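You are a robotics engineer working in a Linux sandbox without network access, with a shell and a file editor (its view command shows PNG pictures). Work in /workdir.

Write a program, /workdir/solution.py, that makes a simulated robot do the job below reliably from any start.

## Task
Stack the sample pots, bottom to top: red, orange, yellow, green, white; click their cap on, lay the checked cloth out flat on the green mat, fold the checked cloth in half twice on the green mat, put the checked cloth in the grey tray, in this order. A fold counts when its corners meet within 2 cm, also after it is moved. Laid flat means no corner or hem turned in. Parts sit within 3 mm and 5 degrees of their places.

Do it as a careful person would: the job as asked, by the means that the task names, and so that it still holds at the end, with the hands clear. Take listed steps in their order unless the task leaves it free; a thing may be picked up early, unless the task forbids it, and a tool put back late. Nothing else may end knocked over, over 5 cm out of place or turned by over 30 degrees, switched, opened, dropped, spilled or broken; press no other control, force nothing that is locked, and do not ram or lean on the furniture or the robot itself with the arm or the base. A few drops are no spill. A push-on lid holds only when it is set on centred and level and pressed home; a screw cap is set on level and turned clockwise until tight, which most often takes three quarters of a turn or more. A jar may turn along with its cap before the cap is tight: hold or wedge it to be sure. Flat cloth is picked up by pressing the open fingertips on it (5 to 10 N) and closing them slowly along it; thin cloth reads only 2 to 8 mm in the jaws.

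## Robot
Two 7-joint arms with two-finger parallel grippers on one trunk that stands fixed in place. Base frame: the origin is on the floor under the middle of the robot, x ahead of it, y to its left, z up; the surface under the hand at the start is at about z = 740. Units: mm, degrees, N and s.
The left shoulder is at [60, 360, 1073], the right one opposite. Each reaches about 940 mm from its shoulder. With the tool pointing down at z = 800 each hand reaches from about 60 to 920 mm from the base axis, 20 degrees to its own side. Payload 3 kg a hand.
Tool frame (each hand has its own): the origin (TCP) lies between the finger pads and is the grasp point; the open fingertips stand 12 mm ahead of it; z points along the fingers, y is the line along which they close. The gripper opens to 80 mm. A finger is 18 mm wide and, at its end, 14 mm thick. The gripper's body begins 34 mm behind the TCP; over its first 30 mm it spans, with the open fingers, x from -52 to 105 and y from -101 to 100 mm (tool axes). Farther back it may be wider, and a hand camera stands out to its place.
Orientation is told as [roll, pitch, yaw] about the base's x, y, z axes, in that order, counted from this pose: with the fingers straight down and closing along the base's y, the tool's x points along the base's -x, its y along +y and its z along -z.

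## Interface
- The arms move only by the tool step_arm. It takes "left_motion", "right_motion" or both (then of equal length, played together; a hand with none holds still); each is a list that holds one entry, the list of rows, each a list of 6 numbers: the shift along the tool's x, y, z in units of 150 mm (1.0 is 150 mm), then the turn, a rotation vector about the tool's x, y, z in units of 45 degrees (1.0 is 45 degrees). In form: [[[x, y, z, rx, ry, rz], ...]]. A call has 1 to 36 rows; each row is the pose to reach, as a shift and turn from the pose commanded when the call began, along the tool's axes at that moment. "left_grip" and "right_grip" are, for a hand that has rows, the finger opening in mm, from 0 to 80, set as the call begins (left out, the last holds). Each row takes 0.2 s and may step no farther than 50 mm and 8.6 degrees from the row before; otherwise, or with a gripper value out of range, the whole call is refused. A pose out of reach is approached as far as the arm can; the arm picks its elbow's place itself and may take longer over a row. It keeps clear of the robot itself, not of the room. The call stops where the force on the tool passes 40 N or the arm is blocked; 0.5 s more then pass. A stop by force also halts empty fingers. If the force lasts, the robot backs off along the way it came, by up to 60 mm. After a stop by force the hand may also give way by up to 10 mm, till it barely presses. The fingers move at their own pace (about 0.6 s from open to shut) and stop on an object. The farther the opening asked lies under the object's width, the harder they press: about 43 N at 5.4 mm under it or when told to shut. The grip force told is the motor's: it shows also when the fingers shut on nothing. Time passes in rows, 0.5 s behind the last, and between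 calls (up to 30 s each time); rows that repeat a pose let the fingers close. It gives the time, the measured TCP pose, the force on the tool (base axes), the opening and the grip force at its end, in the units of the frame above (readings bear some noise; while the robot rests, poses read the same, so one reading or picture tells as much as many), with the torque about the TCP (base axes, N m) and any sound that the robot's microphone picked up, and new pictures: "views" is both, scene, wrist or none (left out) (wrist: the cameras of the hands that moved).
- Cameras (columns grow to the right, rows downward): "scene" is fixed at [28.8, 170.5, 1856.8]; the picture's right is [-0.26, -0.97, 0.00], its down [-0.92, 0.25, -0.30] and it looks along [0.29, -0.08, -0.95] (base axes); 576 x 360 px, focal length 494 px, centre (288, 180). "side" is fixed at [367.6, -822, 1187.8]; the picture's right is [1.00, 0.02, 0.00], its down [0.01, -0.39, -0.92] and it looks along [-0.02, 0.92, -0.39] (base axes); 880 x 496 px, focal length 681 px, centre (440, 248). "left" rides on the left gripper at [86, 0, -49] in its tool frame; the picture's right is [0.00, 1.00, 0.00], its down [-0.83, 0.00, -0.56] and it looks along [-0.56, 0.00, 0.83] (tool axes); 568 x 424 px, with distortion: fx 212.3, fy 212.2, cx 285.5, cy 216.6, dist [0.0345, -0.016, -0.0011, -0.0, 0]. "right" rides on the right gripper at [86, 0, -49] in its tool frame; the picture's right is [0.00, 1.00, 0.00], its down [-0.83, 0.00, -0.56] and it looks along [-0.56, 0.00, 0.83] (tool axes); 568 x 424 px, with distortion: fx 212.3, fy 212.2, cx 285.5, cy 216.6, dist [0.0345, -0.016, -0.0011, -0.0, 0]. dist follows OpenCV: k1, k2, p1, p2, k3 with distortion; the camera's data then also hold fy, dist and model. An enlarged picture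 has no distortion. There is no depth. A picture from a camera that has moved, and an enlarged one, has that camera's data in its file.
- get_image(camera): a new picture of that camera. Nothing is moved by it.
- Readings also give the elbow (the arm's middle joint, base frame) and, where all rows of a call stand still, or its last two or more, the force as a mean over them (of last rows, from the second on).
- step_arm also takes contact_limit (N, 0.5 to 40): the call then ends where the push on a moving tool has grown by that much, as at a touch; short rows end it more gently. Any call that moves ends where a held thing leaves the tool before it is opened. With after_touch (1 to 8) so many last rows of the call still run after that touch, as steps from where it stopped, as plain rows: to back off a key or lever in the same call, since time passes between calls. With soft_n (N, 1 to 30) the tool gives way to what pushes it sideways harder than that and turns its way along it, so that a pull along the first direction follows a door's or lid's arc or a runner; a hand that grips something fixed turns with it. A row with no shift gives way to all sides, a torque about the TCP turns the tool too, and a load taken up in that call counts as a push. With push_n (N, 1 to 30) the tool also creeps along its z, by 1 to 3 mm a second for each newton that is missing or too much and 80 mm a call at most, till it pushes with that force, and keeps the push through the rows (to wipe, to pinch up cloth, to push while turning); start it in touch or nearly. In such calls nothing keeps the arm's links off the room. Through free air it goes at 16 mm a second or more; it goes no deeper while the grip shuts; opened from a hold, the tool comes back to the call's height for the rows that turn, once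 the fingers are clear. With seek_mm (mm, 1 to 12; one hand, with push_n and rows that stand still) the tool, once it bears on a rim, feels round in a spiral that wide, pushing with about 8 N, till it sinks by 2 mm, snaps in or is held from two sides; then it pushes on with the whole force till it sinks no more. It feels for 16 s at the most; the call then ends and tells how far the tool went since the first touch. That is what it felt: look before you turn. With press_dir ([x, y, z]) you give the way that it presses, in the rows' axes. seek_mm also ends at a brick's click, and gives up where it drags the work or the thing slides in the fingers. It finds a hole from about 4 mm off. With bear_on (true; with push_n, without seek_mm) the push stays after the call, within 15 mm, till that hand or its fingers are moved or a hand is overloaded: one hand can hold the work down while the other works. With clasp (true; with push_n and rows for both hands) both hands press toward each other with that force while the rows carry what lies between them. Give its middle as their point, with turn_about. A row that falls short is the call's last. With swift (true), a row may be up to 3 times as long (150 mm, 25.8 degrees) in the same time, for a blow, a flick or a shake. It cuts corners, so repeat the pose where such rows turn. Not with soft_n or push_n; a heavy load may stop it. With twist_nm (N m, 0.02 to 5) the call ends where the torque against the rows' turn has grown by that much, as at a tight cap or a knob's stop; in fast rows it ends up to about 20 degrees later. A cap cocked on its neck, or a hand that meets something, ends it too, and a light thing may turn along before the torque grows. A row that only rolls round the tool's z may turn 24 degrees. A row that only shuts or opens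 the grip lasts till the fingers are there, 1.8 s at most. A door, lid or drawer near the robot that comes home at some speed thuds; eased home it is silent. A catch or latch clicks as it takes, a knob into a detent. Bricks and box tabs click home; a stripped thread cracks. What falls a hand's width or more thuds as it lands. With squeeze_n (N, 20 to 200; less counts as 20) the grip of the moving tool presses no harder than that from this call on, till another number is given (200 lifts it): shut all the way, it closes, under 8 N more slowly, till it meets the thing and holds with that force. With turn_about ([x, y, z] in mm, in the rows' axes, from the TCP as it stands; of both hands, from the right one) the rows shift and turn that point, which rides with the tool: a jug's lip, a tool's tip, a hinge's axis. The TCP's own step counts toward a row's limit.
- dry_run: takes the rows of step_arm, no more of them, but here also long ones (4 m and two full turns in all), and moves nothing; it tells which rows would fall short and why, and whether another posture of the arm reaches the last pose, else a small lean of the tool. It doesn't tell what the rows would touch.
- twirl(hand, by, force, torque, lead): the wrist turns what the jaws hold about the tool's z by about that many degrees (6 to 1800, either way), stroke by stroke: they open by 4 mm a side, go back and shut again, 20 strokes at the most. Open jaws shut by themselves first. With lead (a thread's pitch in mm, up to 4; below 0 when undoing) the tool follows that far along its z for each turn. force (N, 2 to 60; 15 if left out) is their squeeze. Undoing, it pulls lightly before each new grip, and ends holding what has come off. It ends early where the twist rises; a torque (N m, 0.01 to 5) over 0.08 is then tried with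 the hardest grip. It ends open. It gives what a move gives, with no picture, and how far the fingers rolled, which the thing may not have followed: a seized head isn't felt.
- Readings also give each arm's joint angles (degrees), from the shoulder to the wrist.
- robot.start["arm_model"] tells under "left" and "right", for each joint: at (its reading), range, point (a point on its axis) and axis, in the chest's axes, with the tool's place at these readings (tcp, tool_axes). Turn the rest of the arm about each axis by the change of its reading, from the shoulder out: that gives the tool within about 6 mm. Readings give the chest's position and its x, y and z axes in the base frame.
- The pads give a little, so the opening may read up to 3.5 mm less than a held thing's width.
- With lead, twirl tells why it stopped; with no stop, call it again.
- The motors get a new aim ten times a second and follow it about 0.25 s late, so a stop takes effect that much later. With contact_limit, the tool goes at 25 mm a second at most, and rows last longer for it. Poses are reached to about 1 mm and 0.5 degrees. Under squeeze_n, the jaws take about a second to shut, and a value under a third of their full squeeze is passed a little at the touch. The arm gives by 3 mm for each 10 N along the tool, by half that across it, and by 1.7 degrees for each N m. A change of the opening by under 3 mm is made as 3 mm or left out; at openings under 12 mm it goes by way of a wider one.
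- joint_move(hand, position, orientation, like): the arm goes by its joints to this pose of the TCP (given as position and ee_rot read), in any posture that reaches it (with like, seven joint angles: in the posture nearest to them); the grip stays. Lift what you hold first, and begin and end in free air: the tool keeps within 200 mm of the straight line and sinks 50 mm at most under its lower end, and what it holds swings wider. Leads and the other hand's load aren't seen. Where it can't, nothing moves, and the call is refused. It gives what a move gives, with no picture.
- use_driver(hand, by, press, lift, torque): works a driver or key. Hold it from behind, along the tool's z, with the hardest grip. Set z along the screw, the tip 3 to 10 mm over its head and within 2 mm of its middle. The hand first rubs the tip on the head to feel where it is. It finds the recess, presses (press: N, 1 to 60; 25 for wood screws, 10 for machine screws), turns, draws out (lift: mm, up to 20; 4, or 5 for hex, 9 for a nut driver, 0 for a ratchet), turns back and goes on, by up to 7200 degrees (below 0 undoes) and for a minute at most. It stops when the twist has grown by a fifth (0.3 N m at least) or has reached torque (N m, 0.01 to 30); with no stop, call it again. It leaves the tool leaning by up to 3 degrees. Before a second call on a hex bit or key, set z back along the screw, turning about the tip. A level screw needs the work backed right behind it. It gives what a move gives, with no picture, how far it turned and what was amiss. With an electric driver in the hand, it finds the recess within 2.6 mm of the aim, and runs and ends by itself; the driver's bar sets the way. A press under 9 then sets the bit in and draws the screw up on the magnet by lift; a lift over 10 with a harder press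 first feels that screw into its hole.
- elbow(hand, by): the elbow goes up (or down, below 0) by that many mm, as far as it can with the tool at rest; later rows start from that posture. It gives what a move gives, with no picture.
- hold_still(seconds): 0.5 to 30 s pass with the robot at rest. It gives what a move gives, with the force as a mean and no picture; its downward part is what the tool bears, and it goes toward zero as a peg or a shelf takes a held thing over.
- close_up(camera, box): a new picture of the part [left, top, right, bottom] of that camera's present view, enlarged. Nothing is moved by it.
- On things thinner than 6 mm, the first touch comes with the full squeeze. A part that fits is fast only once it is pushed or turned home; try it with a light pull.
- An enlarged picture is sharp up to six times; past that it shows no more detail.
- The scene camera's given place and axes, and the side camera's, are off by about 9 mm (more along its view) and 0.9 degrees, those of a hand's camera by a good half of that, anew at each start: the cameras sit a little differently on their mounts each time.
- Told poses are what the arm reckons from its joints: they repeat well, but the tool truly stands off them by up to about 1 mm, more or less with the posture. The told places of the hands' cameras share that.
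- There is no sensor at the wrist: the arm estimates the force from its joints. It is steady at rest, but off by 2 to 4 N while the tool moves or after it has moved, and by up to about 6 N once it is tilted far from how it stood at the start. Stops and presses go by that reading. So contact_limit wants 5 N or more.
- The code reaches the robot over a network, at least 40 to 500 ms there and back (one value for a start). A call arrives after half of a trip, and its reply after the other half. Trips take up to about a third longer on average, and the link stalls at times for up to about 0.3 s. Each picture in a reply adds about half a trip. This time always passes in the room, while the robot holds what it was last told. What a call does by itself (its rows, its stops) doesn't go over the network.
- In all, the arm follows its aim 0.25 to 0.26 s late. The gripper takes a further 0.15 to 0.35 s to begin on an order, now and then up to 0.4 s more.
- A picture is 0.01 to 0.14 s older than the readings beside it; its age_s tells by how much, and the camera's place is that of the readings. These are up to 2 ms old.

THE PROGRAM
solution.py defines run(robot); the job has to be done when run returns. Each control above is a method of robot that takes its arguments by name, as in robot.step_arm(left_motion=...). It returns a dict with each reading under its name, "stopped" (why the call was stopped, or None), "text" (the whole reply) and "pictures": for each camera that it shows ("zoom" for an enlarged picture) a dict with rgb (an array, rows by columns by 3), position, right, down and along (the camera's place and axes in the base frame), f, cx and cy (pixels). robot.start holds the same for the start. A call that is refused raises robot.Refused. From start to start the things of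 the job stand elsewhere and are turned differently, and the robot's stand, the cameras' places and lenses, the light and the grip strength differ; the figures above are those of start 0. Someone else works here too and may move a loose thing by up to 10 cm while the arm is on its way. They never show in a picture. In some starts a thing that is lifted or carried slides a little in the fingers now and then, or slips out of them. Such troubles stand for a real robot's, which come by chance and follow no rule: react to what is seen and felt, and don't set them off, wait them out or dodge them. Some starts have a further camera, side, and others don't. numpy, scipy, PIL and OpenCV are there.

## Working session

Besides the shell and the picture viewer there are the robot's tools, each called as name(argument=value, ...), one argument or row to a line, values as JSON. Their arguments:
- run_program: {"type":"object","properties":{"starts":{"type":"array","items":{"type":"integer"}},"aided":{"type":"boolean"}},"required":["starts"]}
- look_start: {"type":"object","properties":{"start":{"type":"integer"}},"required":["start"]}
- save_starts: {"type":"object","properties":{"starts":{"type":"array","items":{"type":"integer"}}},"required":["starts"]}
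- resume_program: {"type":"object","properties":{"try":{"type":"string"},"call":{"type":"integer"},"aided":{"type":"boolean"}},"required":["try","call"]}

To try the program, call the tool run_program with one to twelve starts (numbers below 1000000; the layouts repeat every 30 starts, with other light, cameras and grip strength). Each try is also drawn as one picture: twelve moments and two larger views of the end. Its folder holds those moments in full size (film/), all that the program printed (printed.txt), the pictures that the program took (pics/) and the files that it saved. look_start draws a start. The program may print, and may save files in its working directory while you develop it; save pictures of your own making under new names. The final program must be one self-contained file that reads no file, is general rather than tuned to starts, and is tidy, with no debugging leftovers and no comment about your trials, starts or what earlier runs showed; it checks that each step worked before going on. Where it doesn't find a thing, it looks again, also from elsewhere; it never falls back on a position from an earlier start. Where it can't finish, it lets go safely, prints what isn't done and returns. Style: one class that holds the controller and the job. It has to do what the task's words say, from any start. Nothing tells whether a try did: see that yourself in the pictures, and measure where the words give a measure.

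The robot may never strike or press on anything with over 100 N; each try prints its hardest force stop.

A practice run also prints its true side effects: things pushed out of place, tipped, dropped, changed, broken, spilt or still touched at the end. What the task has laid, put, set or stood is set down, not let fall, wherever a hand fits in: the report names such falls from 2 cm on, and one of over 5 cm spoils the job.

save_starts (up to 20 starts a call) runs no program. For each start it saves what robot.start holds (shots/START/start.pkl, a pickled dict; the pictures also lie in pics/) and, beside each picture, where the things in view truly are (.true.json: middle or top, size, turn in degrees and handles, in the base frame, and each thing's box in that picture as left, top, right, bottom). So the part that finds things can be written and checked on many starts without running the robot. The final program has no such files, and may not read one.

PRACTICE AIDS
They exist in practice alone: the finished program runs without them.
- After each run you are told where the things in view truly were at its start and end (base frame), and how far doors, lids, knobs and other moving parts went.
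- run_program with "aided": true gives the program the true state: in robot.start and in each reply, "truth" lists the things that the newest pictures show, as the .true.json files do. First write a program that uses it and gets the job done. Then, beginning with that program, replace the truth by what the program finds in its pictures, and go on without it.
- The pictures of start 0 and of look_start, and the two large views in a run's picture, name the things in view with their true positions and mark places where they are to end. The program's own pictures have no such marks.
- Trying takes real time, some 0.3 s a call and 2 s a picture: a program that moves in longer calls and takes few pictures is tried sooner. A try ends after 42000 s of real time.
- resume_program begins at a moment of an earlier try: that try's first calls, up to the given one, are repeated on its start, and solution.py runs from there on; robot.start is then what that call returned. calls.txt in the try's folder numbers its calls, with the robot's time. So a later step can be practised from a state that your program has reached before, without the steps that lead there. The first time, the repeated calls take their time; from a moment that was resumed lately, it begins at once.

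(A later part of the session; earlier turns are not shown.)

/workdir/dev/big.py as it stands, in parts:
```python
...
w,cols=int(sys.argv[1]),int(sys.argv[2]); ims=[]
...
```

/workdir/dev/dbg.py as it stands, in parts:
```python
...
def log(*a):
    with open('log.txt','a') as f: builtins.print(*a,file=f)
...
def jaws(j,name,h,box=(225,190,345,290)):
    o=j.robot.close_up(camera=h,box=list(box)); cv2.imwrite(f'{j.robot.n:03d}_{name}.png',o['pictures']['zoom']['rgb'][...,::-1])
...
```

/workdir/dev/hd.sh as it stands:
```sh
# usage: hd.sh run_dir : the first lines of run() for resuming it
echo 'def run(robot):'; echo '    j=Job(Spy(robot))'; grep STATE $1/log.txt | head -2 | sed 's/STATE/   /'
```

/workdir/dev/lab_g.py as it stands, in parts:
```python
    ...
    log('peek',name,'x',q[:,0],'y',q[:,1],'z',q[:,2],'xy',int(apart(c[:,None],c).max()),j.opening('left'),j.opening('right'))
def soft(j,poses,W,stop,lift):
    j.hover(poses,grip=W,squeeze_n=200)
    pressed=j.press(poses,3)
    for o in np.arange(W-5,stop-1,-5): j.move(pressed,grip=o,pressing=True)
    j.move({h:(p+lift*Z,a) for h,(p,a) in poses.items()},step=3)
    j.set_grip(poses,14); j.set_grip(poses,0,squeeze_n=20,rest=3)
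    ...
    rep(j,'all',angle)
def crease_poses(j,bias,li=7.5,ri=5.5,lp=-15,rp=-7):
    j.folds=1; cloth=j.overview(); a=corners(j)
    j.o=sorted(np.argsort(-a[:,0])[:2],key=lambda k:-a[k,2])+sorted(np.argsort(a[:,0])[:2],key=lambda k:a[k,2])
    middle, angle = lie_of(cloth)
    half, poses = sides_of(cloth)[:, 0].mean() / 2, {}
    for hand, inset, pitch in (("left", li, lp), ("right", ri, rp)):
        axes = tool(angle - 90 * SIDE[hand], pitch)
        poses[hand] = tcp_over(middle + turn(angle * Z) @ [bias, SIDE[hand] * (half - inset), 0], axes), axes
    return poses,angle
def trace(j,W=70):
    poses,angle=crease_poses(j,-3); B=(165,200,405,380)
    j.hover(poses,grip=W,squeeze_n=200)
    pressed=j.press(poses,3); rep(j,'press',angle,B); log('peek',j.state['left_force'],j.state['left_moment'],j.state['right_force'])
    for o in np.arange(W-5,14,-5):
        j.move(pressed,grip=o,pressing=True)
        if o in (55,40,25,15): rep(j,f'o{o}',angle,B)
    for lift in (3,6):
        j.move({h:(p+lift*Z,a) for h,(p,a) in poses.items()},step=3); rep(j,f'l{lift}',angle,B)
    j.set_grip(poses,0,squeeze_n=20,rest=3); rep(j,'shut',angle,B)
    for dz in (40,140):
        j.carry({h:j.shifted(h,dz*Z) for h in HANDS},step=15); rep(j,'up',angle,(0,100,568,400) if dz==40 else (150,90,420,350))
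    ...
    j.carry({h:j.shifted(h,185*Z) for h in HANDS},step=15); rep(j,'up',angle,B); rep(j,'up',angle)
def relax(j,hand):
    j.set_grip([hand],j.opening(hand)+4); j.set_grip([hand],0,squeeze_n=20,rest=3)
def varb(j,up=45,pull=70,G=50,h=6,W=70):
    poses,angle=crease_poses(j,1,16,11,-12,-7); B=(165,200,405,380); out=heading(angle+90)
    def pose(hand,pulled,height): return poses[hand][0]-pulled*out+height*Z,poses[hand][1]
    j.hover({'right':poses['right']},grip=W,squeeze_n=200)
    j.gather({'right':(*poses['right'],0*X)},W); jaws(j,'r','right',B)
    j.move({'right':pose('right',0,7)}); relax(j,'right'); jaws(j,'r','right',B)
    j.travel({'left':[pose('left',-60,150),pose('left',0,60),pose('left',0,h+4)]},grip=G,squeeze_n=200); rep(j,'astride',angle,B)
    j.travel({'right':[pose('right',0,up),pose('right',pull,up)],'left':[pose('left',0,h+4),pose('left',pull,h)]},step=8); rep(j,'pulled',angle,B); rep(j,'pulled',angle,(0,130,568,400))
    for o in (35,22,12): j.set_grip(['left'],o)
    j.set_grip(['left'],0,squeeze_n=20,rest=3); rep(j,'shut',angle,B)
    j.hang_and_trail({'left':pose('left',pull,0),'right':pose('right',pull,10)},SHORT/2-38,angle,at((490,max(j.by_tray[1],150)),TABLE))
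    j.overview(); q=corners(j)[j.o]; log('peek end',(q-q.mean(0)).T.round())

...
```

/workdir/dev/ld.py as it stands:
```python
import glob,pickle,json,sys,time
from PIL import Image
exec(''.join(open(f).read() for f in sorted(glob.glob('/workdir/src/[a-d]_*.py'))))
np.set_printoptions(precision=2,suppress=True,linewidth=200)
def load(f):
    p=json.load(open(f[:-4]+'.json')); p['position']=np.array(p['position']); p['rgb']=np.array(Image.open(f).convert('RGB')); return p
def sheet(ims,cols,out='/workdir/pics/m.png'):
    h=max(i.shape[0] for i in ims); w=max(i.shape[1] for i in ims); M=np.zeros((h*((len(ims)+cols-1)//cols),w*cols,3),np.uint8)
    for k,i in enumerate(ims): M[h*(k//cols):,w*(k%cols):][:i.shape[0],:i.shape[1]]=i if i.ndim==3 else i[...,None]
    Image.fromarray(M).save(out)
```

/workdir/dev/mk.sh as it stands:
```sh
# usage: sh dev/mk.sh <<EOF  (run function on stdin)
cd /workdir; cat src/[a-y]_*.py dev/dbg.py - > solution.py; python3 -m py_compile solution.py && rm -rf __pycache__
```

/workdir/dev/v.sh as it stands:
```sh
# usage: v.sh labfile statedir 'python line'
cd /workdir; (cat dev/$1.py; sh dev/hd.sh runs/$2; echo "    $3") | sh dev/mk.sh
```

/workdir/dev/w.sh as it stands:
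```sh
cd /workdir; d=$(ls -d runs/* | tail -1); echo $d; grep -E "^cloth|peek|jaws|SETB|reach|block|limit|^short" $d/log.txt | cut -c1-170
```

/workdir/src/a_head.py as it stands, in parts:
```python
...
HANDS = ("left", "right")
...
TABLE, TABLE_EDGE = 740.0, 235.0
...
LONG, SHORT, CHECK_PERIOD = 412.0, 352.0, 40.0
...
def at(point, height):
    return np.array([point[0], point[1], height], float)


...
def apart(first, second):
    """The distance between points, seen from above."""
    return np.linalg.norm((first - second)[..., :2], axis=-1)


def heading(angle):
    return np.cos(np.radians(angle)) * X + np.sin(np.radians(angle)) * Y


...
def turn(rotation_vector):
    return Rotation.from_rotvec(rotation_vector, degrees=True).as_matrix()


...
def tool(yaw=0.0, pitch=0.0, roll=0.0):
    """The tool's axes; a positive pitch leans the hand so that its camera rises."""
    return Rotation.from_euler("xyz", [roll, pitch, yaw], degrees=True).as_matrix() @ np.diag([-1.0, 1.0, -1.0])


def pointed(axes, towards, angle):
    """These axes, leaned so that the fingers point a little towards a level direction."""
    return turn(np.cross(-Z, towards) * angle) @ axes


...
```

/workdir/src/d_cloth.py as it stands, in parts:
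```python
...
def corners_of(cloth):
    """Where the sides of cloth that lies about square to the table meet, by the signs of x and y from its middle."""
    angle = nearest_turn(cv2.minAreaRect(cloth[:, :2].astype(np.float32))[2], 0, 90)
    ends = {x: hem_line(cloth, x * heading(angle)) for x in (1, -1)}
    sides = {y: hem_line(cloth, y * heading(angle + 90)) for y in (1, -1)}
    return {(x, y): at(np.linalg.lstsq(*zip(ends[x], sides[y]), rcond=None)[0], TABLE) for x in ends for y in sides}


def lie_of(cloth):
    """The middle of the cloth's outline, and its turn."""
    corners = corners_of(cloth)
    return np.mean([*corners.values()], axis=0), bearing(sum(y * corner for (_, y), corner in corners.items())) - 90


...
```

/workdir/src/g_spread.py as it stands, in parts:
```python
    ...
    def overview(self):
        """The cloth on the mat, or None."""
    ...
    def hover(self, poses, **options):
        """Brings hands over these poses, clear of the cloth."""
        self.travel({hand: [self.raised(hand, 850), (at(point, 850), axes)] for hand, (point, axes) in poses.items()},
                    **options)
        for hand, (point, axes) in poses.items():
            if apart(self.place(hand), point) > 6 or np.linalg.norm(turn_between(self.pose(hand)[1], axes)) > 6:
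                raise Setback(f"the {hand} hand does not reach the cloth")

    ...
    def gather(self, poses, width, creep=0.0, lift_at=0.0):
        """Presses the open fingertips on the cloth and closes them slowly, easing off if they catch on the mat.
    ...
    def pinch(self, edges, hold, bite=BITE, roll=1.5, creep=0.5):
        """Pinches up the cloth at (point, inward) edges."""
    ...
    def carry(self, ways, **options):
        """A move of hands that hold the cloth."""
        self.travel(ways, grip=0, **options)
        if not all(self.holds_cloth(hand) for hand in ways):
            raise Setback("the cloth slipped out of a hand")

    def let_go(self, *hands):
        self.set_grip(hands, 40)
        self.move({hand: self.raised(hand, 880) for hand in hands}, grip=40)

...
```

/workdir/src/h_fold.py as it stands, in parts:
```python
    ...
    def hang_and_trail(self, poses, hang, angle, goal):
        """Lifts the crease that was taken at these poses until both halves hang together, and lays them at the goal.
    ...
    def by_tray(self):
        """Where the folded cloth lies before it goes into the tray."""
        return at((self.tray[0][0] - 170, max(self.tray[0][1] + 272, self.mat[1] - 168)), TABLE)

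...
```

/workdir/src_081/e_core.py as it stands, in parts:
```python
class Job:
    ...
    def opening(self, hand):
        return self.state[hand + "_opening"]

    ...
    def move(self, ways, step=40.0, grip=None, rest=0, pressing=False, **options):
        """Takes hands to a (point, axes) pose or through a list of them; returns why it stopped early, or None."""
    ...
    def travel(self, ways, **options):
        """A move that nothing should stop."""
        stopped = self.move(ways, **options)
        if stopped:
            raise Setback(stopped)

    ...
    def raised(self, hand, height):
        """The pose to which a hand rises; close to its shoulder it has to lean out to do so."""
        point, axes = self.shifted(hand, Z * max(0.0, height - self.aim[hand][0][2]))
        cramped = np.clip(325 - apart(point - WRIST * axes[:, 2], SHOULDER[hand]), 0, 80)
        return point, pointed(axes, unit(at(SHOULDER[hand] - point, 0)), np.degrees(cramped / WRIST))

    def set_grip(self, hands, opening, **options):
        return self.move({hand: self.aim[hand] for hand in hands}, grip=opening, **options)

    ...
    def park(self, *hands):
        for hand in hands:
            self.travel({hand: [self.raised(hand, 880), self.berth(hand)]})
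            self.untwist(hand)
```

```bash
cd /workdir && cat > dev/lab_h.py <<'EOF'

peek=lambda *a:0
def corners(j): return np.array(j.robot.truth['checked cloth']['own_corners'],float)
def rep(j,name,hand='left',box=(100,60,470,380)):
    jaws(j,name,hand,box); c=corners(j)[j.o]
    log('peek',name,c.T.round().astype(int).tolist(),j.opening('left'),j.opening('right'))
def trail(j,poses,hang,angle,goal,leans):
    middle, spin = at(np.mean([point for point, _ in poses.values()], axis=0), TABLE), turn(-angle * Z)
    def through(*stations):
        return {hand: [(at((x, goal[1]), TABLE + height) + spin @ (point - middle), pointed(spin @ axes, -X, min(lean,leans[hand])))
                       for x, height, lean in stations] for hand, (point, axes) in poses.items()}
    beyond = TABLE_EDGE - 25
    j.carry({hand: (point + (hang + 30) * Z, axes) for hand, (point, axes) in poses.items()}, step=20,rest=3); rep(j,'hang','left',(0,30,568,400)); rep(j,'hang','right',(0,30,568,400))
    j.carry(through((400, hang + 30, 25), (beyond, hang + 20, 45), (beyond, hang - 55, 45)), step=25, rest=2)
    j.carry(through((goal[0] - hang, hang - 55, 40), (goal[0], 20, 27)), step=15); rep(j,'down')
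    j.set_grip(poses, 22)
    j.move(through((goal[0] + 25, 45, 27)), step=5, grip=22)
    j.let_go(*poses); j.park("right"); j.overview(); log('peek end',corners(j)[j.o].T.round().astype(int).tolist())
def st1(j,bite=24,creep=0.5):
    cloth=j.overview(); cs=corners_of(cloth); middle,angle=lie_of(cloth); a=corners(j)
    j.o=sorted(np.argsort(-a[:,0])[:2],key=lambda k:-a[k,1])+sorted(np.argsort(a[:,0])[:2],key=lambda k:-a[k,1])
    edges={'left':((cs[1,1]+cs[1,-1])/2, -heading(angle)), 'right':((cs[-1,1]+cs[-1,-1])/2, heading(angle))}
    j.pinch(edges,{'left':(-69,0),'right':(20,0)},bite,creep=creep)
    for h in HANDS: rep(j,'pinched',h,(165,170,405,350))
    trail(j,dict(j.aim),LONG/2-10,angle-90,at((495+LONG/4-30,j.lane-20),TABLE),{'left':45,'right':15})
EOF
sh dev/v.sh lab_h 081_start153 'st1(j)'
```

```text
(no output)
```

resume_program(
  try="081_start153",
  call=104,
  aided=true,
)

```text
start 153: the program ran to its end; ended at 258 s after 49 calls; force stops 0; side effects: none; picture: runs/103_start153/film.png
truly, at the start (base frame, mm): red sample pot middle [405.0, -154.0, 760.0], turned -146.0 degrees; orange sample pot middle [307.0, -307.0, 760.0], turned 158.0 degrees; yellow sample pot middle [388.0, -306.0, 760.0], turned -86.0 degrees; green sample pot middle [391.0, -233.0, 760.0], turned -90.0 degrees; white sample pot middle [314.0, -147.0, 760.0], turned 46.0 degrees; black pot cap middle [312.0, -230.0, 748.0], turned 179.0 degrees; checked cloth middle [459.0, 93.0, 766.0], its own corners [[442.0, 54.0, 741.0], [490.0, -5.0, 743.0], [411.0, 75.0, 766.0], [412.0, 249.0, 741.0]], 16% lying open; green mat top [498.0, 195.0, 740.0], turned -90.0 degrees; grey tray top [573.0, -245.0, 744.0], turned -90.0 degrees; grey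 tray middle [573.0, -245.0, 755.0], turned -90.0 degrees
truly, at the end (base frame, mm): red sample pot middle [405.0, -154.0, 760.0], turned -146.0 degrees; orange sample pot middle [307.0, -307.0, 760.0], turned 158.0 degrees; yellow sample pot middle [388.0, -306.0, 760.0], turned -86.0 degrees; green sample pot middle [391.0, -233.0, 760.0], turned -90.0 degrees; white sample pot middle [314.0, -147.0, 760.0], turned 46.0 degrees; black pot cap middle [312.0, -230.0, 748.0], turned 179.0 degrees; checked cloth middle [489.0, 230.0, 743.0], its own corners [[425.0, 411.0, 741.0], [414.0, 54.0, 741.0], [367.0, 57.0, 744.0], [385.0, 403.0, 750.0]], 54% lying open; green mat top [498.0, 195.0, 740.0], turned -90.0 degrees; grey tray top [573.0, -245.0, 744.0], turned -90.0 degrees; grey tray middle [573.0, -245.0, 755.0], turned -90.0 degrees
```

```bash
cd /workdir && sh dev/w.sh; d=$(ls -d runs/* | tail -1); ls $d $d/pics; cat dev/big.py
```

```text
runs/103_start153
cloth 1.026 [421 411 357 358] 0.996 [10, 5, 3] [[649, 35, 742], [295, 33, 741], [291, 439, 747], [631, 443, 750]] 1.0 top750 d[340, 354, 406, 408, 530, 539]
peek pinched [[635, 654, 288, 298], [435, 53, 436, 40], [750, 742, 742, 741]] 2.6 2.6
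peek pinched [[635, 654, 288, 298], [435, 53, 436, 40], [750, 742, 742, 741]] 2.6 2.6
peek hang [[640, 645, 298, 298], [283, 236, 288, 203], [801, 803, 789, 799]] 2.6 2.6
peek hang [[641, 645, 298, 298], [283, 239, 285, 207], [801, 803, 789, 799]] 2.6 2.6
peek down [[385, 426, 365, 412], [403, 411, 57, 54], [750, 741, 743, 741]] 2.3 2.6
cloth 0.551 [351 358 226 230] 0.986 [13, 11, 8] [[425, 411, 741], [414, 54, 741], [367, 57, 744], [385, 403, 750]] 0.54 top771 d[41, 47, 346, 350, 357, 358]
peek end [[385, 425, 367, 414], [403, 411, 57, 54], [750, 741, 744, 741]]
runs/103_start153:
002_see_cloth.pkl
003_see_cloth.pkl
005_edge_shift.pkl
006_edge_shift.pkl
020_edge_shift.pkl
021_edge_shift.pkl
033_pinched.png
034_pinched.png
036_hang.png
037_hang.png
040_down.png
048_see_cloth.pkl
049_see_cloth.pkl
calls.txt
film
film.png
log.txt
pics
printed.txt
solution.py

runs/103_start153/pics:
132_left.json
132_left.png
133_zoom.json
133_zoom.png
136_left.json
136_left.png
137_right.json
137_right.png
153_left.json
153_left.png
154_right.json
154_right.png
167_zoom.json
167_zoom.png
168_zoom.json
168_zoom.png
170_zoom.json
170_zoom.png
171_zoom.json
171_zoom.png
175_zoom.json
175_zoom.png
185_left.json
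185_left.png
186_zoom.json
186_zoom.png
exec(open('/workdir/dev/ld.py').read())
w,cols=int(sys.argv[1]),int(sys.argv[2]); ims=[]
for f in sys.argv[3:]:
    im=cv2.imread(f)[...,::-1]; s=min(w/im.shape[1],.85*w/im.shape[0]); im=cv2.resize(im,None,fx=s,fy=s,interpolation=cv2.INTER_AREA)
    im=(255*np.clip(im/np.percentile(im,99.5),0,1)**.6).astype(np.uint8); cv2.putText(im,f[5:8]+' '+f[14:-4],(2,12),0,.45,(255,255,0)); ims.append(im)
sheet(ims,cols)
```

```bash
cd /workdir && d=runs/103_start153; python3 dev/big.py 430 3 $d/0*.png $d/pics/186_zoom.png; grep -E "gather|edge" $d/log.txt | cut -c1-190
```

```text
edge left -2.5
edge right 1.5
#7 183.1 press<gather l[640.2 244.2 766.4] [ -1.6  -0.1 -89.2] F-1.0 o32.0 g0 j3=10 r[295.4 235.  765.6] [-1.7  0.1 91.1] F-1.1 o32.0 g0 j3=41 
#8 186.1 press<gather l[641.2 244.3 753.3] [ -1.7  -0.1 -89.2] F-0.6 o32.0 g0 j3=10 stopped in row 12 (left hand): 
#9 188.9 press<gather r[296.6 235.1 753.4] [-1.7  0.1 91. ] F0.4 o32.0 g0 j3=40 stopped in row 11 (right hand): 
#10 190.1 press<gather l[640.1 244.4 753. ] [ -1.6  -0.1 -89.2] F4.0 o32.0 g0 j3=10 r[296.7 235.2 753.2] [-1.8  0.  90.9] F5.5 o32.0 g0 j3=40 
#11 191.3 gather<pinch l[638.  243.8 753.2] [ -1.6  -0.1 -89.1] F2.7 o26.7 g0 j3=10 r[298.8 235.  753.3] [-1.5 -0.2 91. ] F5.7 o27.1 g0 j3=40 
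#12 192.6 gather<pinch l[635.7 243.7 753.5] [ -1.4  -0.1 -89.1] F6.3 o14.5 g4 j3=10 r[300.9 235.5 753.3] [-1.6 -0.2 91.1] F6.7 o21.4 g0 j3=40 
#13 193.8 gather<pinch l[633.9 243.7 753.5] [ -1.3  -0.1 -89. ] F4.7 o17.2 g0 j3=10 r[302.7 235.8 753.3] [-1.8 -0.3 91.2] F8.1 o17.2 g0 j3=40 
#14 195.6 gather<pinch l[631.1 243.5 753.9] [ -1.5  -0.1 -88.9] F1.0 o12.5 g0 j3=10 r[304.8 236.  753.9] [-1.8  0.1 90.8] F-0.1 o12.5 g1 j3=40 stopped in row 1 (right hand): the held thing l
#15 196.8 gather<pinch l[629.  243.  753.8] [ -1.2  -0.1 -88.9] F6.4 o0.0 g19 j3=10 r[309.5 236.9 753.7] [-1.4 -0.2 90.9] F7.1 o5.0 g4 j3=40 
#16 198.1 gather<pinch l[629.  243.  753.8] [ -1.2  -0.1 -88.9] F6.3 o0.0 g19 j3=10 r[310.  236.4 753.8] [-1.4 -0.4 90.9] F6.9 o0.0 g10 j3=40 
#17 198.9 gather<pinch l[629.  243.  753.8] [ -1.2  -0.1 -88.9] F6.5 o0.0 g20 j3=10 r[310.  236.4 753.8] [-1.4 -0.4 90.9] F6.8 o0.0 g10 j3=40 
#18 199.6 gather<pinch l[629.  243.  753.8] [ -1.2  -0.1 -88.9] F6.6 o0.0 g20 j3=10 r[310.  236.4 753.8] [-1.4 -0.4 90.9] F6.9 o0.0 g11 j3=40 
edge left 2.0
edge right 5.5
#22 203.5 press<gather l[634.5 243.5 765.2] [ -1.2  -0.1 -89. ] F-2.2 o36.0 g0 j3=10 r[302.3 235.8 764.7] [-1.4  0.1 90.9] F-0.5 o36.0 g0 j3=41 
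#23 206.2 press<gather l[634.9 243.9 753.4] [ -1.3  -0.1 -88.9] F-1.0 o36.0 g0 j3=10 stopped in row 11 (left hand): 
#24 208.8 press<gather r[302.6 235.3 753.4] [-1.4  0.1 90.9] F0.7 o36.0 g0 j3=40 stopped in row 10 (right hand): 
#25 209.9 press<gather l[634.8 243.9 753.1] [ -1.2  -0.1 -88.9] F5.7 o36.0 g0 j3=10 r[302.7 235.5 753.2] [-1.5  0.1 91. ] F7.2 o36.0 g0 j3=40 
#26 211.2 gather<pinch l[632.3 243.7 753.5] [ -1.3  -0.1 -88.9] F5.8 o31.0 g1 j3=10 r[304.3 236.  753. ] [-1.6  0.  91. ] F6.4 o31.0 g0 j3=40 
#27 212.5 gather<pinch l[630.3 243.5 753.5] [ -1.3  -0.1 -89. ] F4.9 o27.1 g0 j3=10 r[306.1 236.2 753. ] [-1.7 -0.2 91.1] F8.6 o26.7 g0 j3=40 
#28 213.8 gather<pinch l[628.2 243.8 753.1] [ -1.6  -0.1 -89. ] F3.4 o22.1 g1 j3=10 r[309.  236.9 753.2] [-1.5  0.  91.3] F6.8 o19.8 g0 j3=40 
#29 215.4 gather<pinch l[626.  243.1 753.2] [ -1.3  -0.2 -89. ] F6.0 o17.8 g0 j3=10 r[311.3 237.  753.2] [-1.6 -0.1 90.9] F6.5 o18.2 g0 j3=40 
#30 216.7 gather<pinch l[623.7 242.8 753.5] [ -1.5  -0.2 -89. ] F5.2 o11.9 g1 j3=10 r[312.9 236.9 753.3] [-1.7 -0.2 91. ] F6.8 o12.2 g0 j3=39 
#31 218.0 gather<pinch l[620.3 243.4 753.6] [ -1.3  -0.2 -89.1] F5.2 o4.0 g5 j3=10 r[317.1 236.7 753.4] [-1.9 -0.3 91.1] F6.8 o4.0 g5 j3=39 
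#32 219.2 gather<pinch l[620.  243.4 753.6] [ -1.2  -0.2 -89. ] F5.3 o2.6 g25 j3=10 r[317.2 236.5 753.5] [-1.5 -0.1 91.1] F6.4 o2.6 g25 j3=40 
```

View /workdir/pics/m.png

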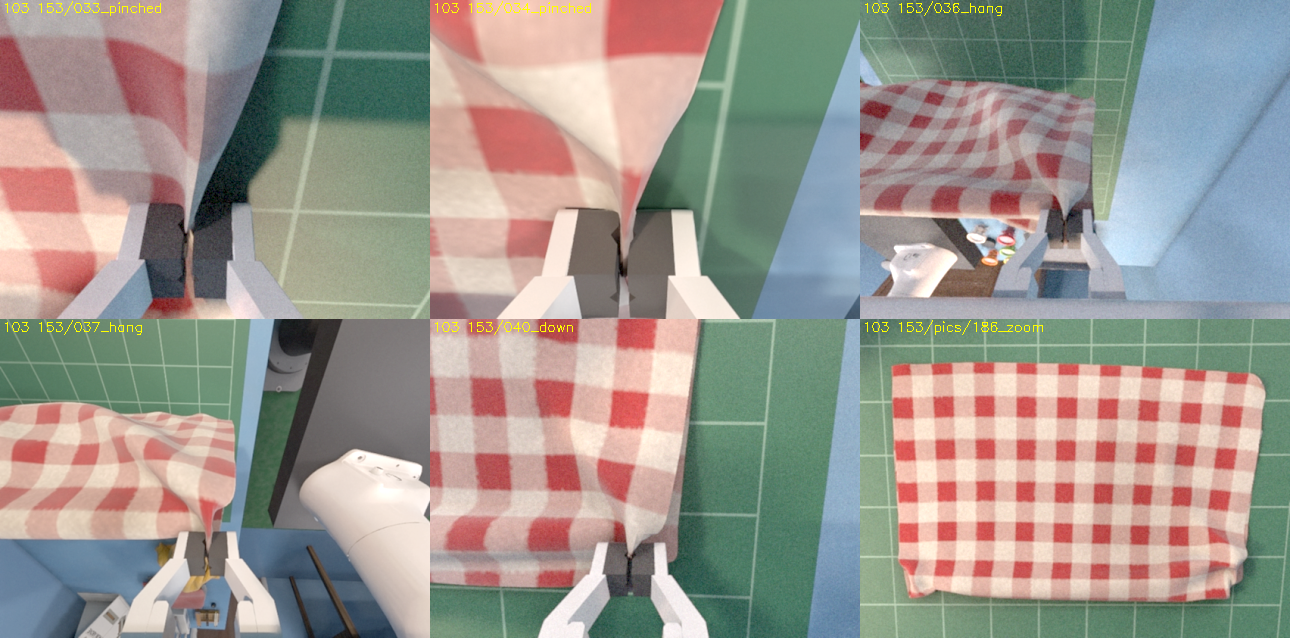

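```bash
cd /workdir && python3 - <<'EOF'
s=open('dev/lab_g.py').read()
head=s[:s.index('def soft')]+s[s.index('def crease_poses'):s.index('def trace')]+s[s.index('def relax'):s.index('def varb')]
open('dev/lab_i.py','w').write(head+'''
def finish(j,poses,hang,angle):
    j.carry({h:(p+(hang+30)*Z,a) for h,(p,a) in poses.items()},step=15,rest=3); rep(j,'up',angle)
    j.hang_and_trail(poses,hang,angle,at((490,max(j.by_tray[1],150)),TABLE))
    j.overview(); q=corners(j)[j.o]; log('peek end',(q-q.mean(0)).T.round().astype(int).tolist(),'m',int(apart(q[:,None],q).max()))
    cv2.imwrite(f'{j.robot.n:03d}_end.png',j.view['rgb'][...,::-1])
def varc(j,up=30,steps=((14,40),(28,30),(42,22),(56,16)),h=5,W=60,G=50,bias=1):
    poses,angle=crease_poses(j,bias,14,11,-12,-7); B=(165,200,405,380); out=heading(angle+90)
    def pose(hand,pulled,height): return poses[hand][0]-(pulled+(hand=='left')*4)*out+height*Z,poses[hand][1]
    j.hover({'right':poses['right']},grip=W,squeeze_n=200)
    j.gather({'right':(*poses['right'],0*X)},W)
    j.move({'right':pose('right',0,7)}); relax(j,'right')
    j.travel({'left':[pose('left',-60,150),pose('left',0,60),pose('left',0,h+4)]},grip=G,squeeze_n=200)
    j.travel({'right':pose('right',0,up)},step=8); rep(j,'astride',angle,B)
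    for pull,G in steps:
        j.move({'right':pose('right',pull,up),'left':pose('left',pull,h)},step=4,left_grip=G); rep(j,'pulled',angle,B)
    j.set_grip(['left'],0,squeeze_n=20,rest=3); rep(j,'shut',angle,B)
    finish(j,{k:pose(k,pull,0) for k in HANDS},SHORT/2-27,angle)
''')
EOF
sh dev/v.sh lab_i 081_start153 'varc(j)'; cat > dev/x.sh <<'EOF'
cd /workdir; sh dev/w.sh; d=$(ls -d runs/* | tail -1); python3 dev/big.py ${1:-300} ${2:-4} $d/[0-9]*.png
EOF
```

```text
(no output)
```

resume_program(
  try="081_start153",
  call=129,
  aided=true,
)

```text
start 153: the program crashed; ended at 234 s after 4 calls; force stops 0; side effects: none; picture: runs/104_start153/film.png
truly, at the start (base frame, mm): red sample pot middle [405.0, -154.0, 760.0], turned -146.0 degrees; orange sample pot middle [307.0, -307.0, 760.0], turned 158.0 degrees; yellow sample pot middle [388.0, -306.0, 760.0], turned -86.0 degrees; green sample pot middle [391.0, -233.0, 760.0], turned -90.0 degrees; white sample pot middle [314.0, -147.0, 760.0], turned 46.0 degrees; black pot cap middle [312.0, -230.0, 748.0], turned 179.0 degrees; checked cloth middle [459.0, 93.0, 766.0], its own corners [[442.0, 54.0, 741.0], [490.0, -5.0, 743.0], [411.0, 75.0, 766.0], [412.0, 249.0, 741.0]], 16% lying open; green mat top [498.0, 195.0, 740.0], turned -90.0 degrees; grey tray top [573.0, -245.0, 744.0], turned -90.0 degrees; grey tray middle [573.0, -245.0, 755.0], turned -90.0 degrees
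truly, at the end (base frame, mm): red sample pot middle [405.0, -154.0, 760.0], turned -146.0 degrees; orange sample pot middle [307.0, -307.0, 760.0], turned 158.0 degrees; yellow sample pot middle [388.0, -306.0, 760.0], turned -86.0 degrees; green sample pot middle [391.0, -233.0, 760.0], turned -90.0 degrees; white sample pot middle [314.0, -147.0, 760.0], turned 46.0 degrees; black pot cap middle [312.0, -230.0, 748.0], turned 179.0 degrees; checked cloth middle [496.0, 247.0, 742.0], its own corners [[631.0, 398.0, 741.0], [297.0, 278.0, 741.0], [297.0, 282.0, 746.0], [625.0, 392.0, 752.0]], 51% lying open; green mat top [498.0, 195.0, 740.0], turned -90.0 degrees; grey tray top [573.0, -245.0, 744.0], turned -90.0 degrees; grey tray middle [573.0, -245.0, 755.0], turned -90.0 degrees
Traceback (most recent call last):
  File "solution.py", line 1431, in run
    varc(j)
    ~~~~^^^
  File "solution.py", line 1418, in varc
    j.hover({'right':poses['right']},grip=W,squeeze_n=200)
    ~~~~~~~^^^^^^^^^^^^^^^^^^^^^^^^^^^^^^^^^^^^^^^^^^^^^^^
  File "solution.py", line 840, in hover
    raise Setback(f"the {hand} hand does not reach the cloth")
<run_path>.Setback: the right hand does not reach the cloth
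```

```bash
cd /workdir && sh dev/x.sh
```

```text
runs/104_start153
cloth 0.531 [214 213 360 362] 0.998 [8, 3, 1] [[631, 398, 741], [297, 278, 741], [297, 282, 746], [625, 392, 752]] 0.51 top752 d[6, 13, 346, 347, 353, 354]
#4 234.5 hover<varc r[524.5 151.3 855.2] [  0.1  -6.7 107.2] F-1.7 o60.4 g0 j3=26 right hand out of reach, : row 15 (row 15: the arm would meet the other arm; short by 13
SETBACK the right hand does not reach the cloth[ WARN:0@0.310] global loadsave.cpp:275 findDecoder imread_('runs/104_start153/[0-9]*.png'): can't open/read file: check file path/integrity
Traceback (most recent call last):
  File "/workdir/dev/big.py", line 4, in <module>
    im=cv2.imread(f)[...,::-1]; s=min(w/im.shape[1],.85*w/im.shape[0]); im=cv2.resize(im,None,fx=s,fy=s,interpolation=cv2.INTER_AREA)
       ~~~~~~~~~~~~~^^^^^^^^^^
TypeError: 'NoneType' object is not subscriptable
```

View /workdir/pics/m.png

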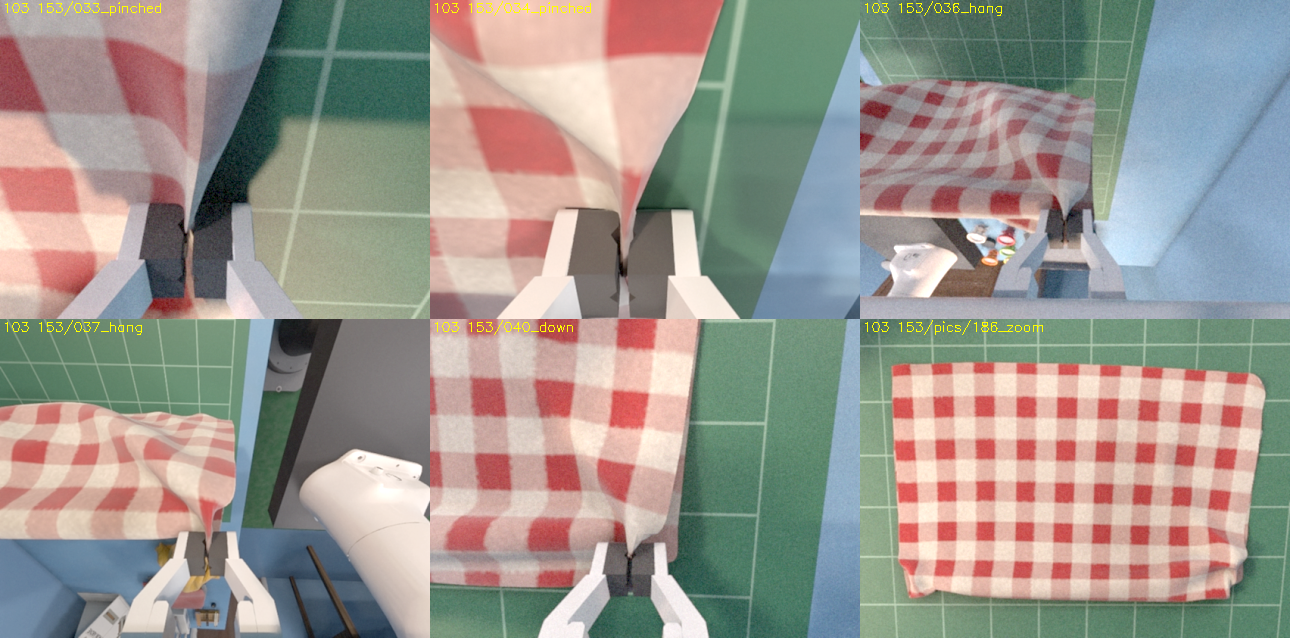

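```bash
cd /workdir && python3 - <<'EOF'
s=open('dev/lab_i.py').read()
s=s.replace("j.hover({'right':poses['right']},grip=W,squeeze_n=200)","j.hover({'right':poses['right'],'left':pose('left',-60,0)},grip=W,squeeze_n=200)")
s=s.replace("[pose('left',-60,150),pose('left',0,60),","[pose('left',0,60),")
open('dev/lab_i.py','w').write(s)
EOF
sh dev/v.sh lab_i 081_start153 'varc(j)'
```

```text
(no output)
```

resume_program(
  try="081_start153",
  call=129,
  aided=true,
)

```text
start 153: the program ran to its end; ended at 296 s after 47 calls; force stops 0; side effects: none; picture: runs/105_start153/film.png
truly, at the start (base frame, mm): red sample pot middle [405.0, -154.0, 760.0], turned -146.0 degrees; orange sample pot middle [307.0, -307.0, 760.0], turned 158.0 degrees; yellow sample pot middle [388.0, -306.0, 760.0], turned -86.0 degrees; green sample pot middle [391.0, -233.0, 760.0], turned -90.0 degrees; white sample pot middle [314.0, -147.0, 760.0], turned 46.0 degrees; black pot cap middle [312.0, -230.0, 748.0], turned 179.0 degrees; checked cloth middle [459.0, 93.0, 766.0], its own corners [[442.0, 54.0, 741.0], [490.0, -5.0, 743.0], [411.0, 75.0, 766.0], [412.0, 249.0, 741.0]], 16% lying open; green mat top [498.0, 195.0, 740.0], turned -90.0 degrees; grey tray top [573.0, -245.0, 744.0], turned -90.0 degrees; grey tray middle [573.0, -245.0, 755.0], turned -90.0 degrees
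truly, at the end (base frame, mm): red sample pot middle [405.0, -154.0, 760.0], turned -146.0 degrees; orange sample pot middle [307.0, -307.0, 760.0], turned 158.0 degrees; yellow sample pot middle [388.0, -306.0, 760.0], turned -86.0 degrees; green sample pot middle [391.0, -233.0, 760.0], turned -90.0 degrees; white sample pot middle [314.0, -147.0, 760.0], turned 46.0 degrees; black pot cap middle [312.0, -230.0, 748.0], turned 179.0 degrees; checked cloth middle [425.0, 153.0, 744.0], its own corners [[335.0, 245.0, 745.0], [335.0, 248.0, 746.0], [349.0, 260.0, 752.0], [341.0, 248.0, 741.0]], 27% lying open; green mat top [498.0, 195.0, 740.0], turned -90.0 degrees; grey tray top [573.0, -245.0, 744.0], turned -90.0 degrees; grey tray middle [573.0, -245.0, 755.0], turned -90.0 degrees
```

```bash
cd /workdir && sh dev/x.sh
```

```text
runs/105_start153
cloth 0.531 [214 213 360 362] 0.998 [8, 3, 1] [[631, 398, 741], [297, 278, 741], [297, 282, 746], [625, 392, 752]] 0.51 top752 d[6, 13, 346, 347, 353, 354]
peek astride x [ 165  175 -173 -172] y [-17 -12  -5  -2] z [-11 -22 -22 -17] xy 348 50.5 10.9
peek pulled x [ 161  171 -167 -166] y [-13  -8   1   4] z [ -7 -18 -18 -13] xy 337 40.3 10.9
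peek pulled x [ 157  166 -162 -160] y [-9 -4  8 10] z [ -7 -18 -18 -13] xy 328 30.4 10.9
peek pulled x [ 152  162 -157 -153] y [-5  1 13 16] z [ -7 -18 -18 -12] xy 318 20.5 10.9
peek pulled x [ 148  159 -155 -152] y [-2  4 13 16] z [ -7 -18 -18 -12] xy 314 14.5 10.9
peek shut x [ 139  149 -141 -138] y [ 3 10 19 23] z [ -8 -19 -19 -14] xy 290 4.3 10.9
peek up x [ 24  13  -1 -23] y [ 4 16 20 25] z [-157 -168 -168 -155] xy 51 4.3 10.9
jaws 4.3 10.9
cloth 0.278 [211 224 187 185] 0.994 [13, 9, 5] [[335, 245, 745], [335, 248, 746], [349, 260, 752], [341, 248, 741]] 0.27 top764 d[3, 7, 7, 18, 19, 21]
peek end [[1, -5, -5, 9], [-2, -5, -2, 10], [-5, -1, 0, 6]] m 20
```

View /workdir/pics/m.png

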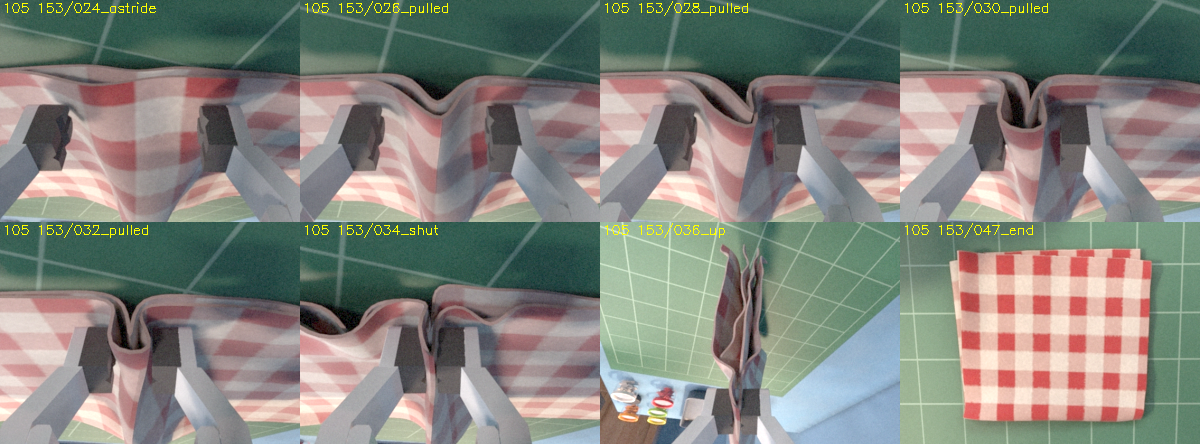

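```bash
cd /workdir && python3 dev/ev.py runs/096_* | cut -c1-1100
```

```text
096_start161 |#24 (18) fl cast#41 (42) sp480 (54) fl sp383 (86) lay#93 sp368 (86) tips#124 #125! the cloth's edge is not where it was (86) tips#135 #136! the cloth's edge is not where it was (86) tips#146 #147! the cloth's edge is not where it was (86) fl #167gather:F55 cast#170 (51) (45) (52) sp481 (53) fl sp377 (89) dr (97) s s s s (98) s s (98) FOLD1#272 #297hang_and_trail:OOR (51) sf15 sf6 FOLD2#307 (27 m28) shake_out#341 (16 m27) fl cast#380 (30) (27) sp369 #410GIVEUP practice time is over
096_start162 |#24 (18) fl cast#54 (22) #58! no second corner came to lie open (18) fl cast#85 (26) #89! no second corner came to lie open (23) fl cast#117 (19) #121! no second corner came to lie open (17) fl cast#149 (18) #153! no second corner came to lie open (16) fl cast#181 (22) #185! no second corner came to lie open (15) fl cast#212 (18) #216! no second corner came to lie open (17) fl cast#243 (18) #247! no second corner came to lie open (17) fl cast#274 (37) sp448 (48) fl sp321 (83) fl sp366 (73) tips#346 sp337 (95) tips#376 sp369 (97) tips#408 sp369 #435GIVEUP practice time is over
096_start163 |#24 (24) fl #37gather:F63 cast#41 #42park:F49 #42! stopped in row 2 (left hand): the force on (25) fl #60gather:F46 cast#64 (39) (54) (50) sp472 (63) fl sp412 (64) fl cast#140 (27) (40) (34) sp392 (76) tips#182 sp310 (94) lay#212 sp369 (99) s s s (99) s s (100) lay#269 sp369 (99) s s s (99) s s (99) FOLD1#323 (51) sf7 sf3 FOLD2#359 (26 m30) sf16 s (26 m30) sf16 dr (26 m30) sf17 shake_out#408 #430GIVEUP practice time is over
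096_start164 |#24 (19) fl cast#42 (42) (53) sp481 (56) fl sp333 (95) fl sp378 (89) lay#122 sp369 (98) s s (98) s (98) FOLD1#168 (51) sf4 sf5 FOLD2#203 (27 m43) shake_out#236 (35) fl cast#275 (36) (40) sp479 (64) fl sp372 (90) lay#332 sp369 (99) s s (99) s s (99) tips#385 sp369 #412GIVEUP practice time is over
096_start165 |#24 (18) fl cast#41 #43carry:LEFT #43! stopped in row 11 (left hand): the held th (16) fl cast#67 (35) sp483 (50) fl #110stretch:LEFT sp375 #111! the cloth slipped out of a hand (25) fl cast#139 (38) (31) sp399 (86) lay#178 #195! the cloth slipped out of a hand (19) fl cast#220 (22) #224! no second corner came to lie open (23) fl cast#251 (15) #255! no second corner came to lie open (17) fl cast#282 (21) #286! no second corner came to lie open (20) fl cast#313 (30) (30) sp447 (44) fl sp354 (81) fl sp293 (67) fl cast#424 (40) (40) sp406 (84) lay#460 sp367 #489GIVEUP practice time is over
096_start166 |#24 (19) fl cast#41 (39) (56) (47) (56) sp436 (81) dr (86) lay#100 sp369 (97) s s s (98) s s (98) dr (99) FOLD1#160 (51) sf7 sf10 FOLD2#196 (27 m33) shake_out#229 (19 m32) fl cast#268 (14) (18) #278! no second corner came to lie open (14) fl cast#306 (17) #310! no second corner came to lie open (16) fl cast#338 (17) #342! no second corner came to lie open (14) fl cast#369 (13) (28) (32) sp431 #404GIVEUP practice time is over
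096_start167 |#24 (18) fl cast#42 (28) (40) sp418 (38) fl sp437 (33) fl cast#111 (42) (31) sp395 (71) lay#147 sp370 (99) FOLD1#174 (51) sf7 sf8 FOLD2#209 (27 m21) shake_out#243 (38) fl #278gather:F50 cast#281 (40) (51) sp481 (54) fl sp376 (77) lay#338 sp369 (99) s (99) FOLD1#373 (50) sf6 sf5 FOLD2#409 #442GIVEUP practice time is over
096_start168 |#24 (18) fl cast#41 (22) #45! no second corner came to lie open (15) fl cast#73 (36) sp481 (46) fl swap#102 #115gather:F51 sp289 (78) fl #139stretch:LEFT sp336 #140! the cloth slipped out of a hand (28) fl cast#166 (35) sp481 (52) fl swap#195 sp326 (56) fl sp321 (88) fl sp364 (74) tips#265 sp300 (85) tips#297 sp349 (87) tips#329 sp293 (88) lay#361 sp352 (89) fl cast#405 (41) (47) (36) sp482 (28) fl swap#446 #454gather:F56 #455gather:F45 sp354 #466GIVEUP practice time is over
096_start169 |#24 (16) fl cast#41 (37) (32) sp397 (43) fl sp399 (40) fl sp453 (55) fl cast#139 (38) sp483 (50) fl sp331 (79) fl sp403 (63) fl sp482 (41) fl cast#273 (47) sp482 (49) fl sp312 (51) fl sp481 (46) fl sp363 #370GIVEUP practice time is over
096_start180 |#24 (19) fl cast#54 (27) #58! no second corner came to lie open (17) fl cast#97 (19) #101! no second corner came to lie open (19) fl cast#129 (41) sp480 (44) fl sp370 (78) dr (80) lay#190 sp368 (97) s s (97) s s s (97) lay#248 sp369 (100) s s (100) s (100) FOLD1#293 (52) shake_out#328 (35) fl cast#368 (38) (22) sp383 (41) fl sp322 (60) fl sp450 (33) fl cast#459 (47) (34) sp482 #490GIVEUP practice time is over
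096_start181 |#24 (17) fl cast#42 (40) (57) (56) sp475 (68) fl sp447 (68) dr (71) lay#116 sp369 (98) s (98) s (98) lay#162 sp369 (99) s s s (99) s s s (99) FOLD1#219 (51) sf5 sf6 FOLD2#254 (27 m29) sf20 shake_out#288 (32) fl cast#326 (39) sp481 (56) fl sp319 (94) fl sp359 (85) lay#400 sp369 (99) tips#431 sp367 #458GIVEUP practice time is over
096_start183 |#24 (16) fl cast#41 (40) (56) (53) sp482 (63) fl sp438 (69) lay#107 sp368 (98) s s (99) s (99) dr (99) FOLD1#163 (52) shake_out#198 (24) fl cast#257 (24) sp450 (56) fl sp398 (90) lay#310 sp367 (99) s (99) FOLD1#347 #380GIVEUP practice time is over
```

```bash
cd /workdir && python3 - <<'EOF'
s=open('dev/lab_i.py').read()
s=s[:s.index('def finish')]+'''
def side(j):
    cloth=j.overview(); cv2.imwrite(f'{j.robot.n:03d}_end.png',j.view['rgb'][...,::-1])
    q=corners(j)[j.o]; log('peek end',(q-q.mean(0)).T.round().astype(int).tolist(),'m',int(apart(q[:,None],q).max()))
    c=corners_of(cloth); p=(c[1,1]+c[-1,1])/2
    j.travel({'left':[(p+[0,40,120],tool(-90,-15)),(p+[0,40,25],tool(-90,-15))]},grip=80,rest=2); jaws(j,'side','left',(60,270,508,370))
    j.travel({'left':j.raised('left',880)})
def finish(j,poses,hang,angle):
    j.carry({h:(p+(hang+30)*Z,a) for h,(p,a) in poses.items()},step=15,rest=3); rep(j,'up',angle); jaws(j,'up','right',(150,90,420,350))
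    j.hang_and_trail(poses,hang,angle,at((490,max(j.by_tray[1],150)),TABLE)); side(j)
def varc(j,up=30,steps=((14,40),(28,30),(42,22),(50,14)),h=5,W=60,G=50,bias=1,ri=11):
    poses,angle=crease_poses(j,bias,14,ri,-12,-7); B=(165,200,405,380); out=heading(angle+90); WIDE=(0,150,568,380)
    def pose(hand,pulled,height): return poses[hand][0]-(pulled+(hand=='left')*4)*out+height*Z,poses[hand][1]
    j.hover({'right':poses['right'],'left':pose('left',-60,0)},grip=W,squeeze_n=200)
    j.travel({'right':pose('right',0,14)},rest=2); jaws(j,'r0','right',B)
    j.gather({'right':(*poses['right'],0*X)},W); jaws(j,'r1','right',B)
    j.move({'right':pose('right',0,7)}); relax(j,'right')
    j.travel({'left':[pose('left',0,60),pose('left',0,h+4)]},grip=G,squeeze_n=200)
    j.travel({'right':pose('right',0,up)},step=8); jaws(j,'r2','right',WIDE)
    for pull,G in steps:
        j.move({'right':pose('right',pull,up),'left':pose('left',pull,h)},step=4,left_grip=G)
    rep(j,'pulled',angle,B)
    j.set_grip(['left'],0,rest=3); rep(j,'shut',angle,B)
    finish(j,{k:pose(k,pull,0) for k in HANDS},SHORT/2-27,angle)
'''
open('dev/lab_i.py','w').write(s)
EOF
sh dev/v.sh lab_i 081_start158 'varc(j)'; cat dev/ld.py | tail -12
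```

```text
import glob,pickle,json,sys,time
from PIL import Image
exec(''.join(open(f).read() for f in sorted(glob.glob('/workdir/src/[a-d]_*.py'))))
np.set_printoptions(precision=2,suppress=True,linewidth=200)
def load(f):
    p=json.load(open(f[:-4]+'.json')); p['position']=np.array(p['position']); p['rgb']=np.array(Image.open(f).convert('RGB')); return p
def sheet(ims,cols,out='/workdir/pics/m.png'):
    h=max(i.shape[0] for i in ims); w=max(i.shape[1] for i in ims); M=np.zeros((h*((len(ims)+cols-1)//cols),w*cols,3),np.uint8)
    for k,i in enumerate(ims): M[h*(k//cols):,w*(k%cols):][:i.shape[0],:i.shape[1]]=i if i.ndim==3 else i[...,None]
    Image.fromarray(M).save(out)
```

resume_program(
  try="081_start158",
  call=160,
  aided=true,
)

```text
start 158: the program ran to its end; ended at 408 s after 52 calls; force stops 0; side effects: none; picture: runs/106_start158/film.png
truly, at the start (base frame, mm): red sample pot middle [397.0, 17.0, 760.0], turned -23.0 degrees; orange sample pot middle [322.0, -185.0, 760.0], turned -80.0 degrees; yellow sample pot middle [404.0, -174.0, 760.0], turned 61.0 degrees; green sample pot middle [391.0, -77.0, 760.0], turned -114.0 degrees; white sample pot middle [302.0, 39.0, 760.0], turned -103.0 degrees; black pot cap middle [299.0, -55.0, 748.0], turned -153.0 degrees; checked cloth middle [486.0, 278.0, 764.0], its own corners [[459.0, 250.0, 741.0], [525.0, 181.0, 741.0], [432.0, 258.0, 772.0], [423.0, 429.0, 741.0]], 17% lying open; green mat top [498.0, 345.0, 740.0], turned -90.0 degrees; grey tray top [573.0, -95.0, 744.0], turned -90.0 degrees; grey tray middle [573.0, -95.0, 755.0], turned -90.0 degrees
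truly, at the end (base frame, mm): red sample pot middle [398.0, 15.0, 760.0], turned -24.0 degrees; orange sample pot middle [322.0, -185.0, 760.0], turned -80.0 degrees; yellow sample pot middle [404.0, -174.0, 760.0], turned 61.0 degrees; green sample pot middle [391.0, -77.0, 760.0], turned -114.0 degrees; white sample pot middle [302.0, 33.0, 760.0], turned -100.0 degrees; black pot cap middle [299.0, -55.0, 748.0], turned -153.0 degrees; checked cloth middle [417.0, 175.0, 744.0], its own corners [[324.0, 270.0, 744.0], [325.0, 257.0, 747.0], [329.0, 260.0, 741.0], [337.0, 273.0, 757.0]], 27% lying open; green mat top [498.0, 345.0, 740.0], turned -90.0 degrees; grey tray top [573.0, -95.0, 744.0], turned -90.0 degrees; grey tray middle [573.0, -95.0, 755.0], turned -90.0 degrees
```

```bash
cd /workdir && cat > dev/flow.py <<'EOF'
import sys,cv2,numpy as np
H,W=int(sys.argv[1]),1300; rows=[[]]
for f in sys.argv[2:]:
    im=cv2.imread(f); s=H/im.shape[0]; im=cv2.resize(im,(int(im.shape[1]*s),H),interpolation=cv2.INTER_AREA)
    im=(255*np.clip(im/np.percentile(im,99.5),0,1)**.6).astype(np.uint8); cv2.putText(im,f[5:8]+' '+f[14:-4],(2,12),0,.45,(0,255,255))
    if sum(i.shape[1] for i in rows[-1])+im.shape[1]>W: rows.append([])
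    rows[-1].append(im)
rows=[np.hstack(r) for r in rows]; W=max(r.shape[1] for r in rows)
cv2.imwrite('/workdir/pics/m.png',np.vstack([np.pad(r,((0,0),(0,W-r.shape[1]),(0,0))) for r in rows]))
EOF
cat > dev/x.sh <<'EOF'
cd /workdir; sh dev/w.sh; d=$(ls -d runs/* | tail -1); python3 dev/flow.py ${1:-200} $d/[0-9]*.png
EOF
sh dev/x.sh
```

```text
runs/106_start158
cloth 0.527 [211 213 360 363] 0.994 [9, 7, 7] [[295, 275, 745], [626, 397, 741], [626, 394, 752], [301, 274, 751]] 0.51 top753 d[8, 11, 346, 347, 351, 352]
peek pulled x [ 162  162 -164 -159] y [-6 -3 11  8] z [ -6 -17 -14  -7] xy 327 14.3 12.8
peek shut x [ 161  162 -163 -158] y [-6 -3 12  9] z [ -6 -18 -14  -8] xy 325 7.3 12.8
peek up x [ 17  -3  -3 -23] y [-3 -5 15 10] z [-173 -179 -180 -169] xy 42 7.1 12.8
jaws 7.1 12.8
cloth 0.279 [216 227 185 190] 0.972 [11, 8, 6] [[324, 270, 744], [325, 257, 747], [329, 260, 741], [337, 273, 757]] 0.27 top757 d[7, 11, 13, 18, 22, 22]
peek end [[0, -4, -5, 8], [-5, -8, 5, 8], [-6, 0, -3, 10]] m 20
```

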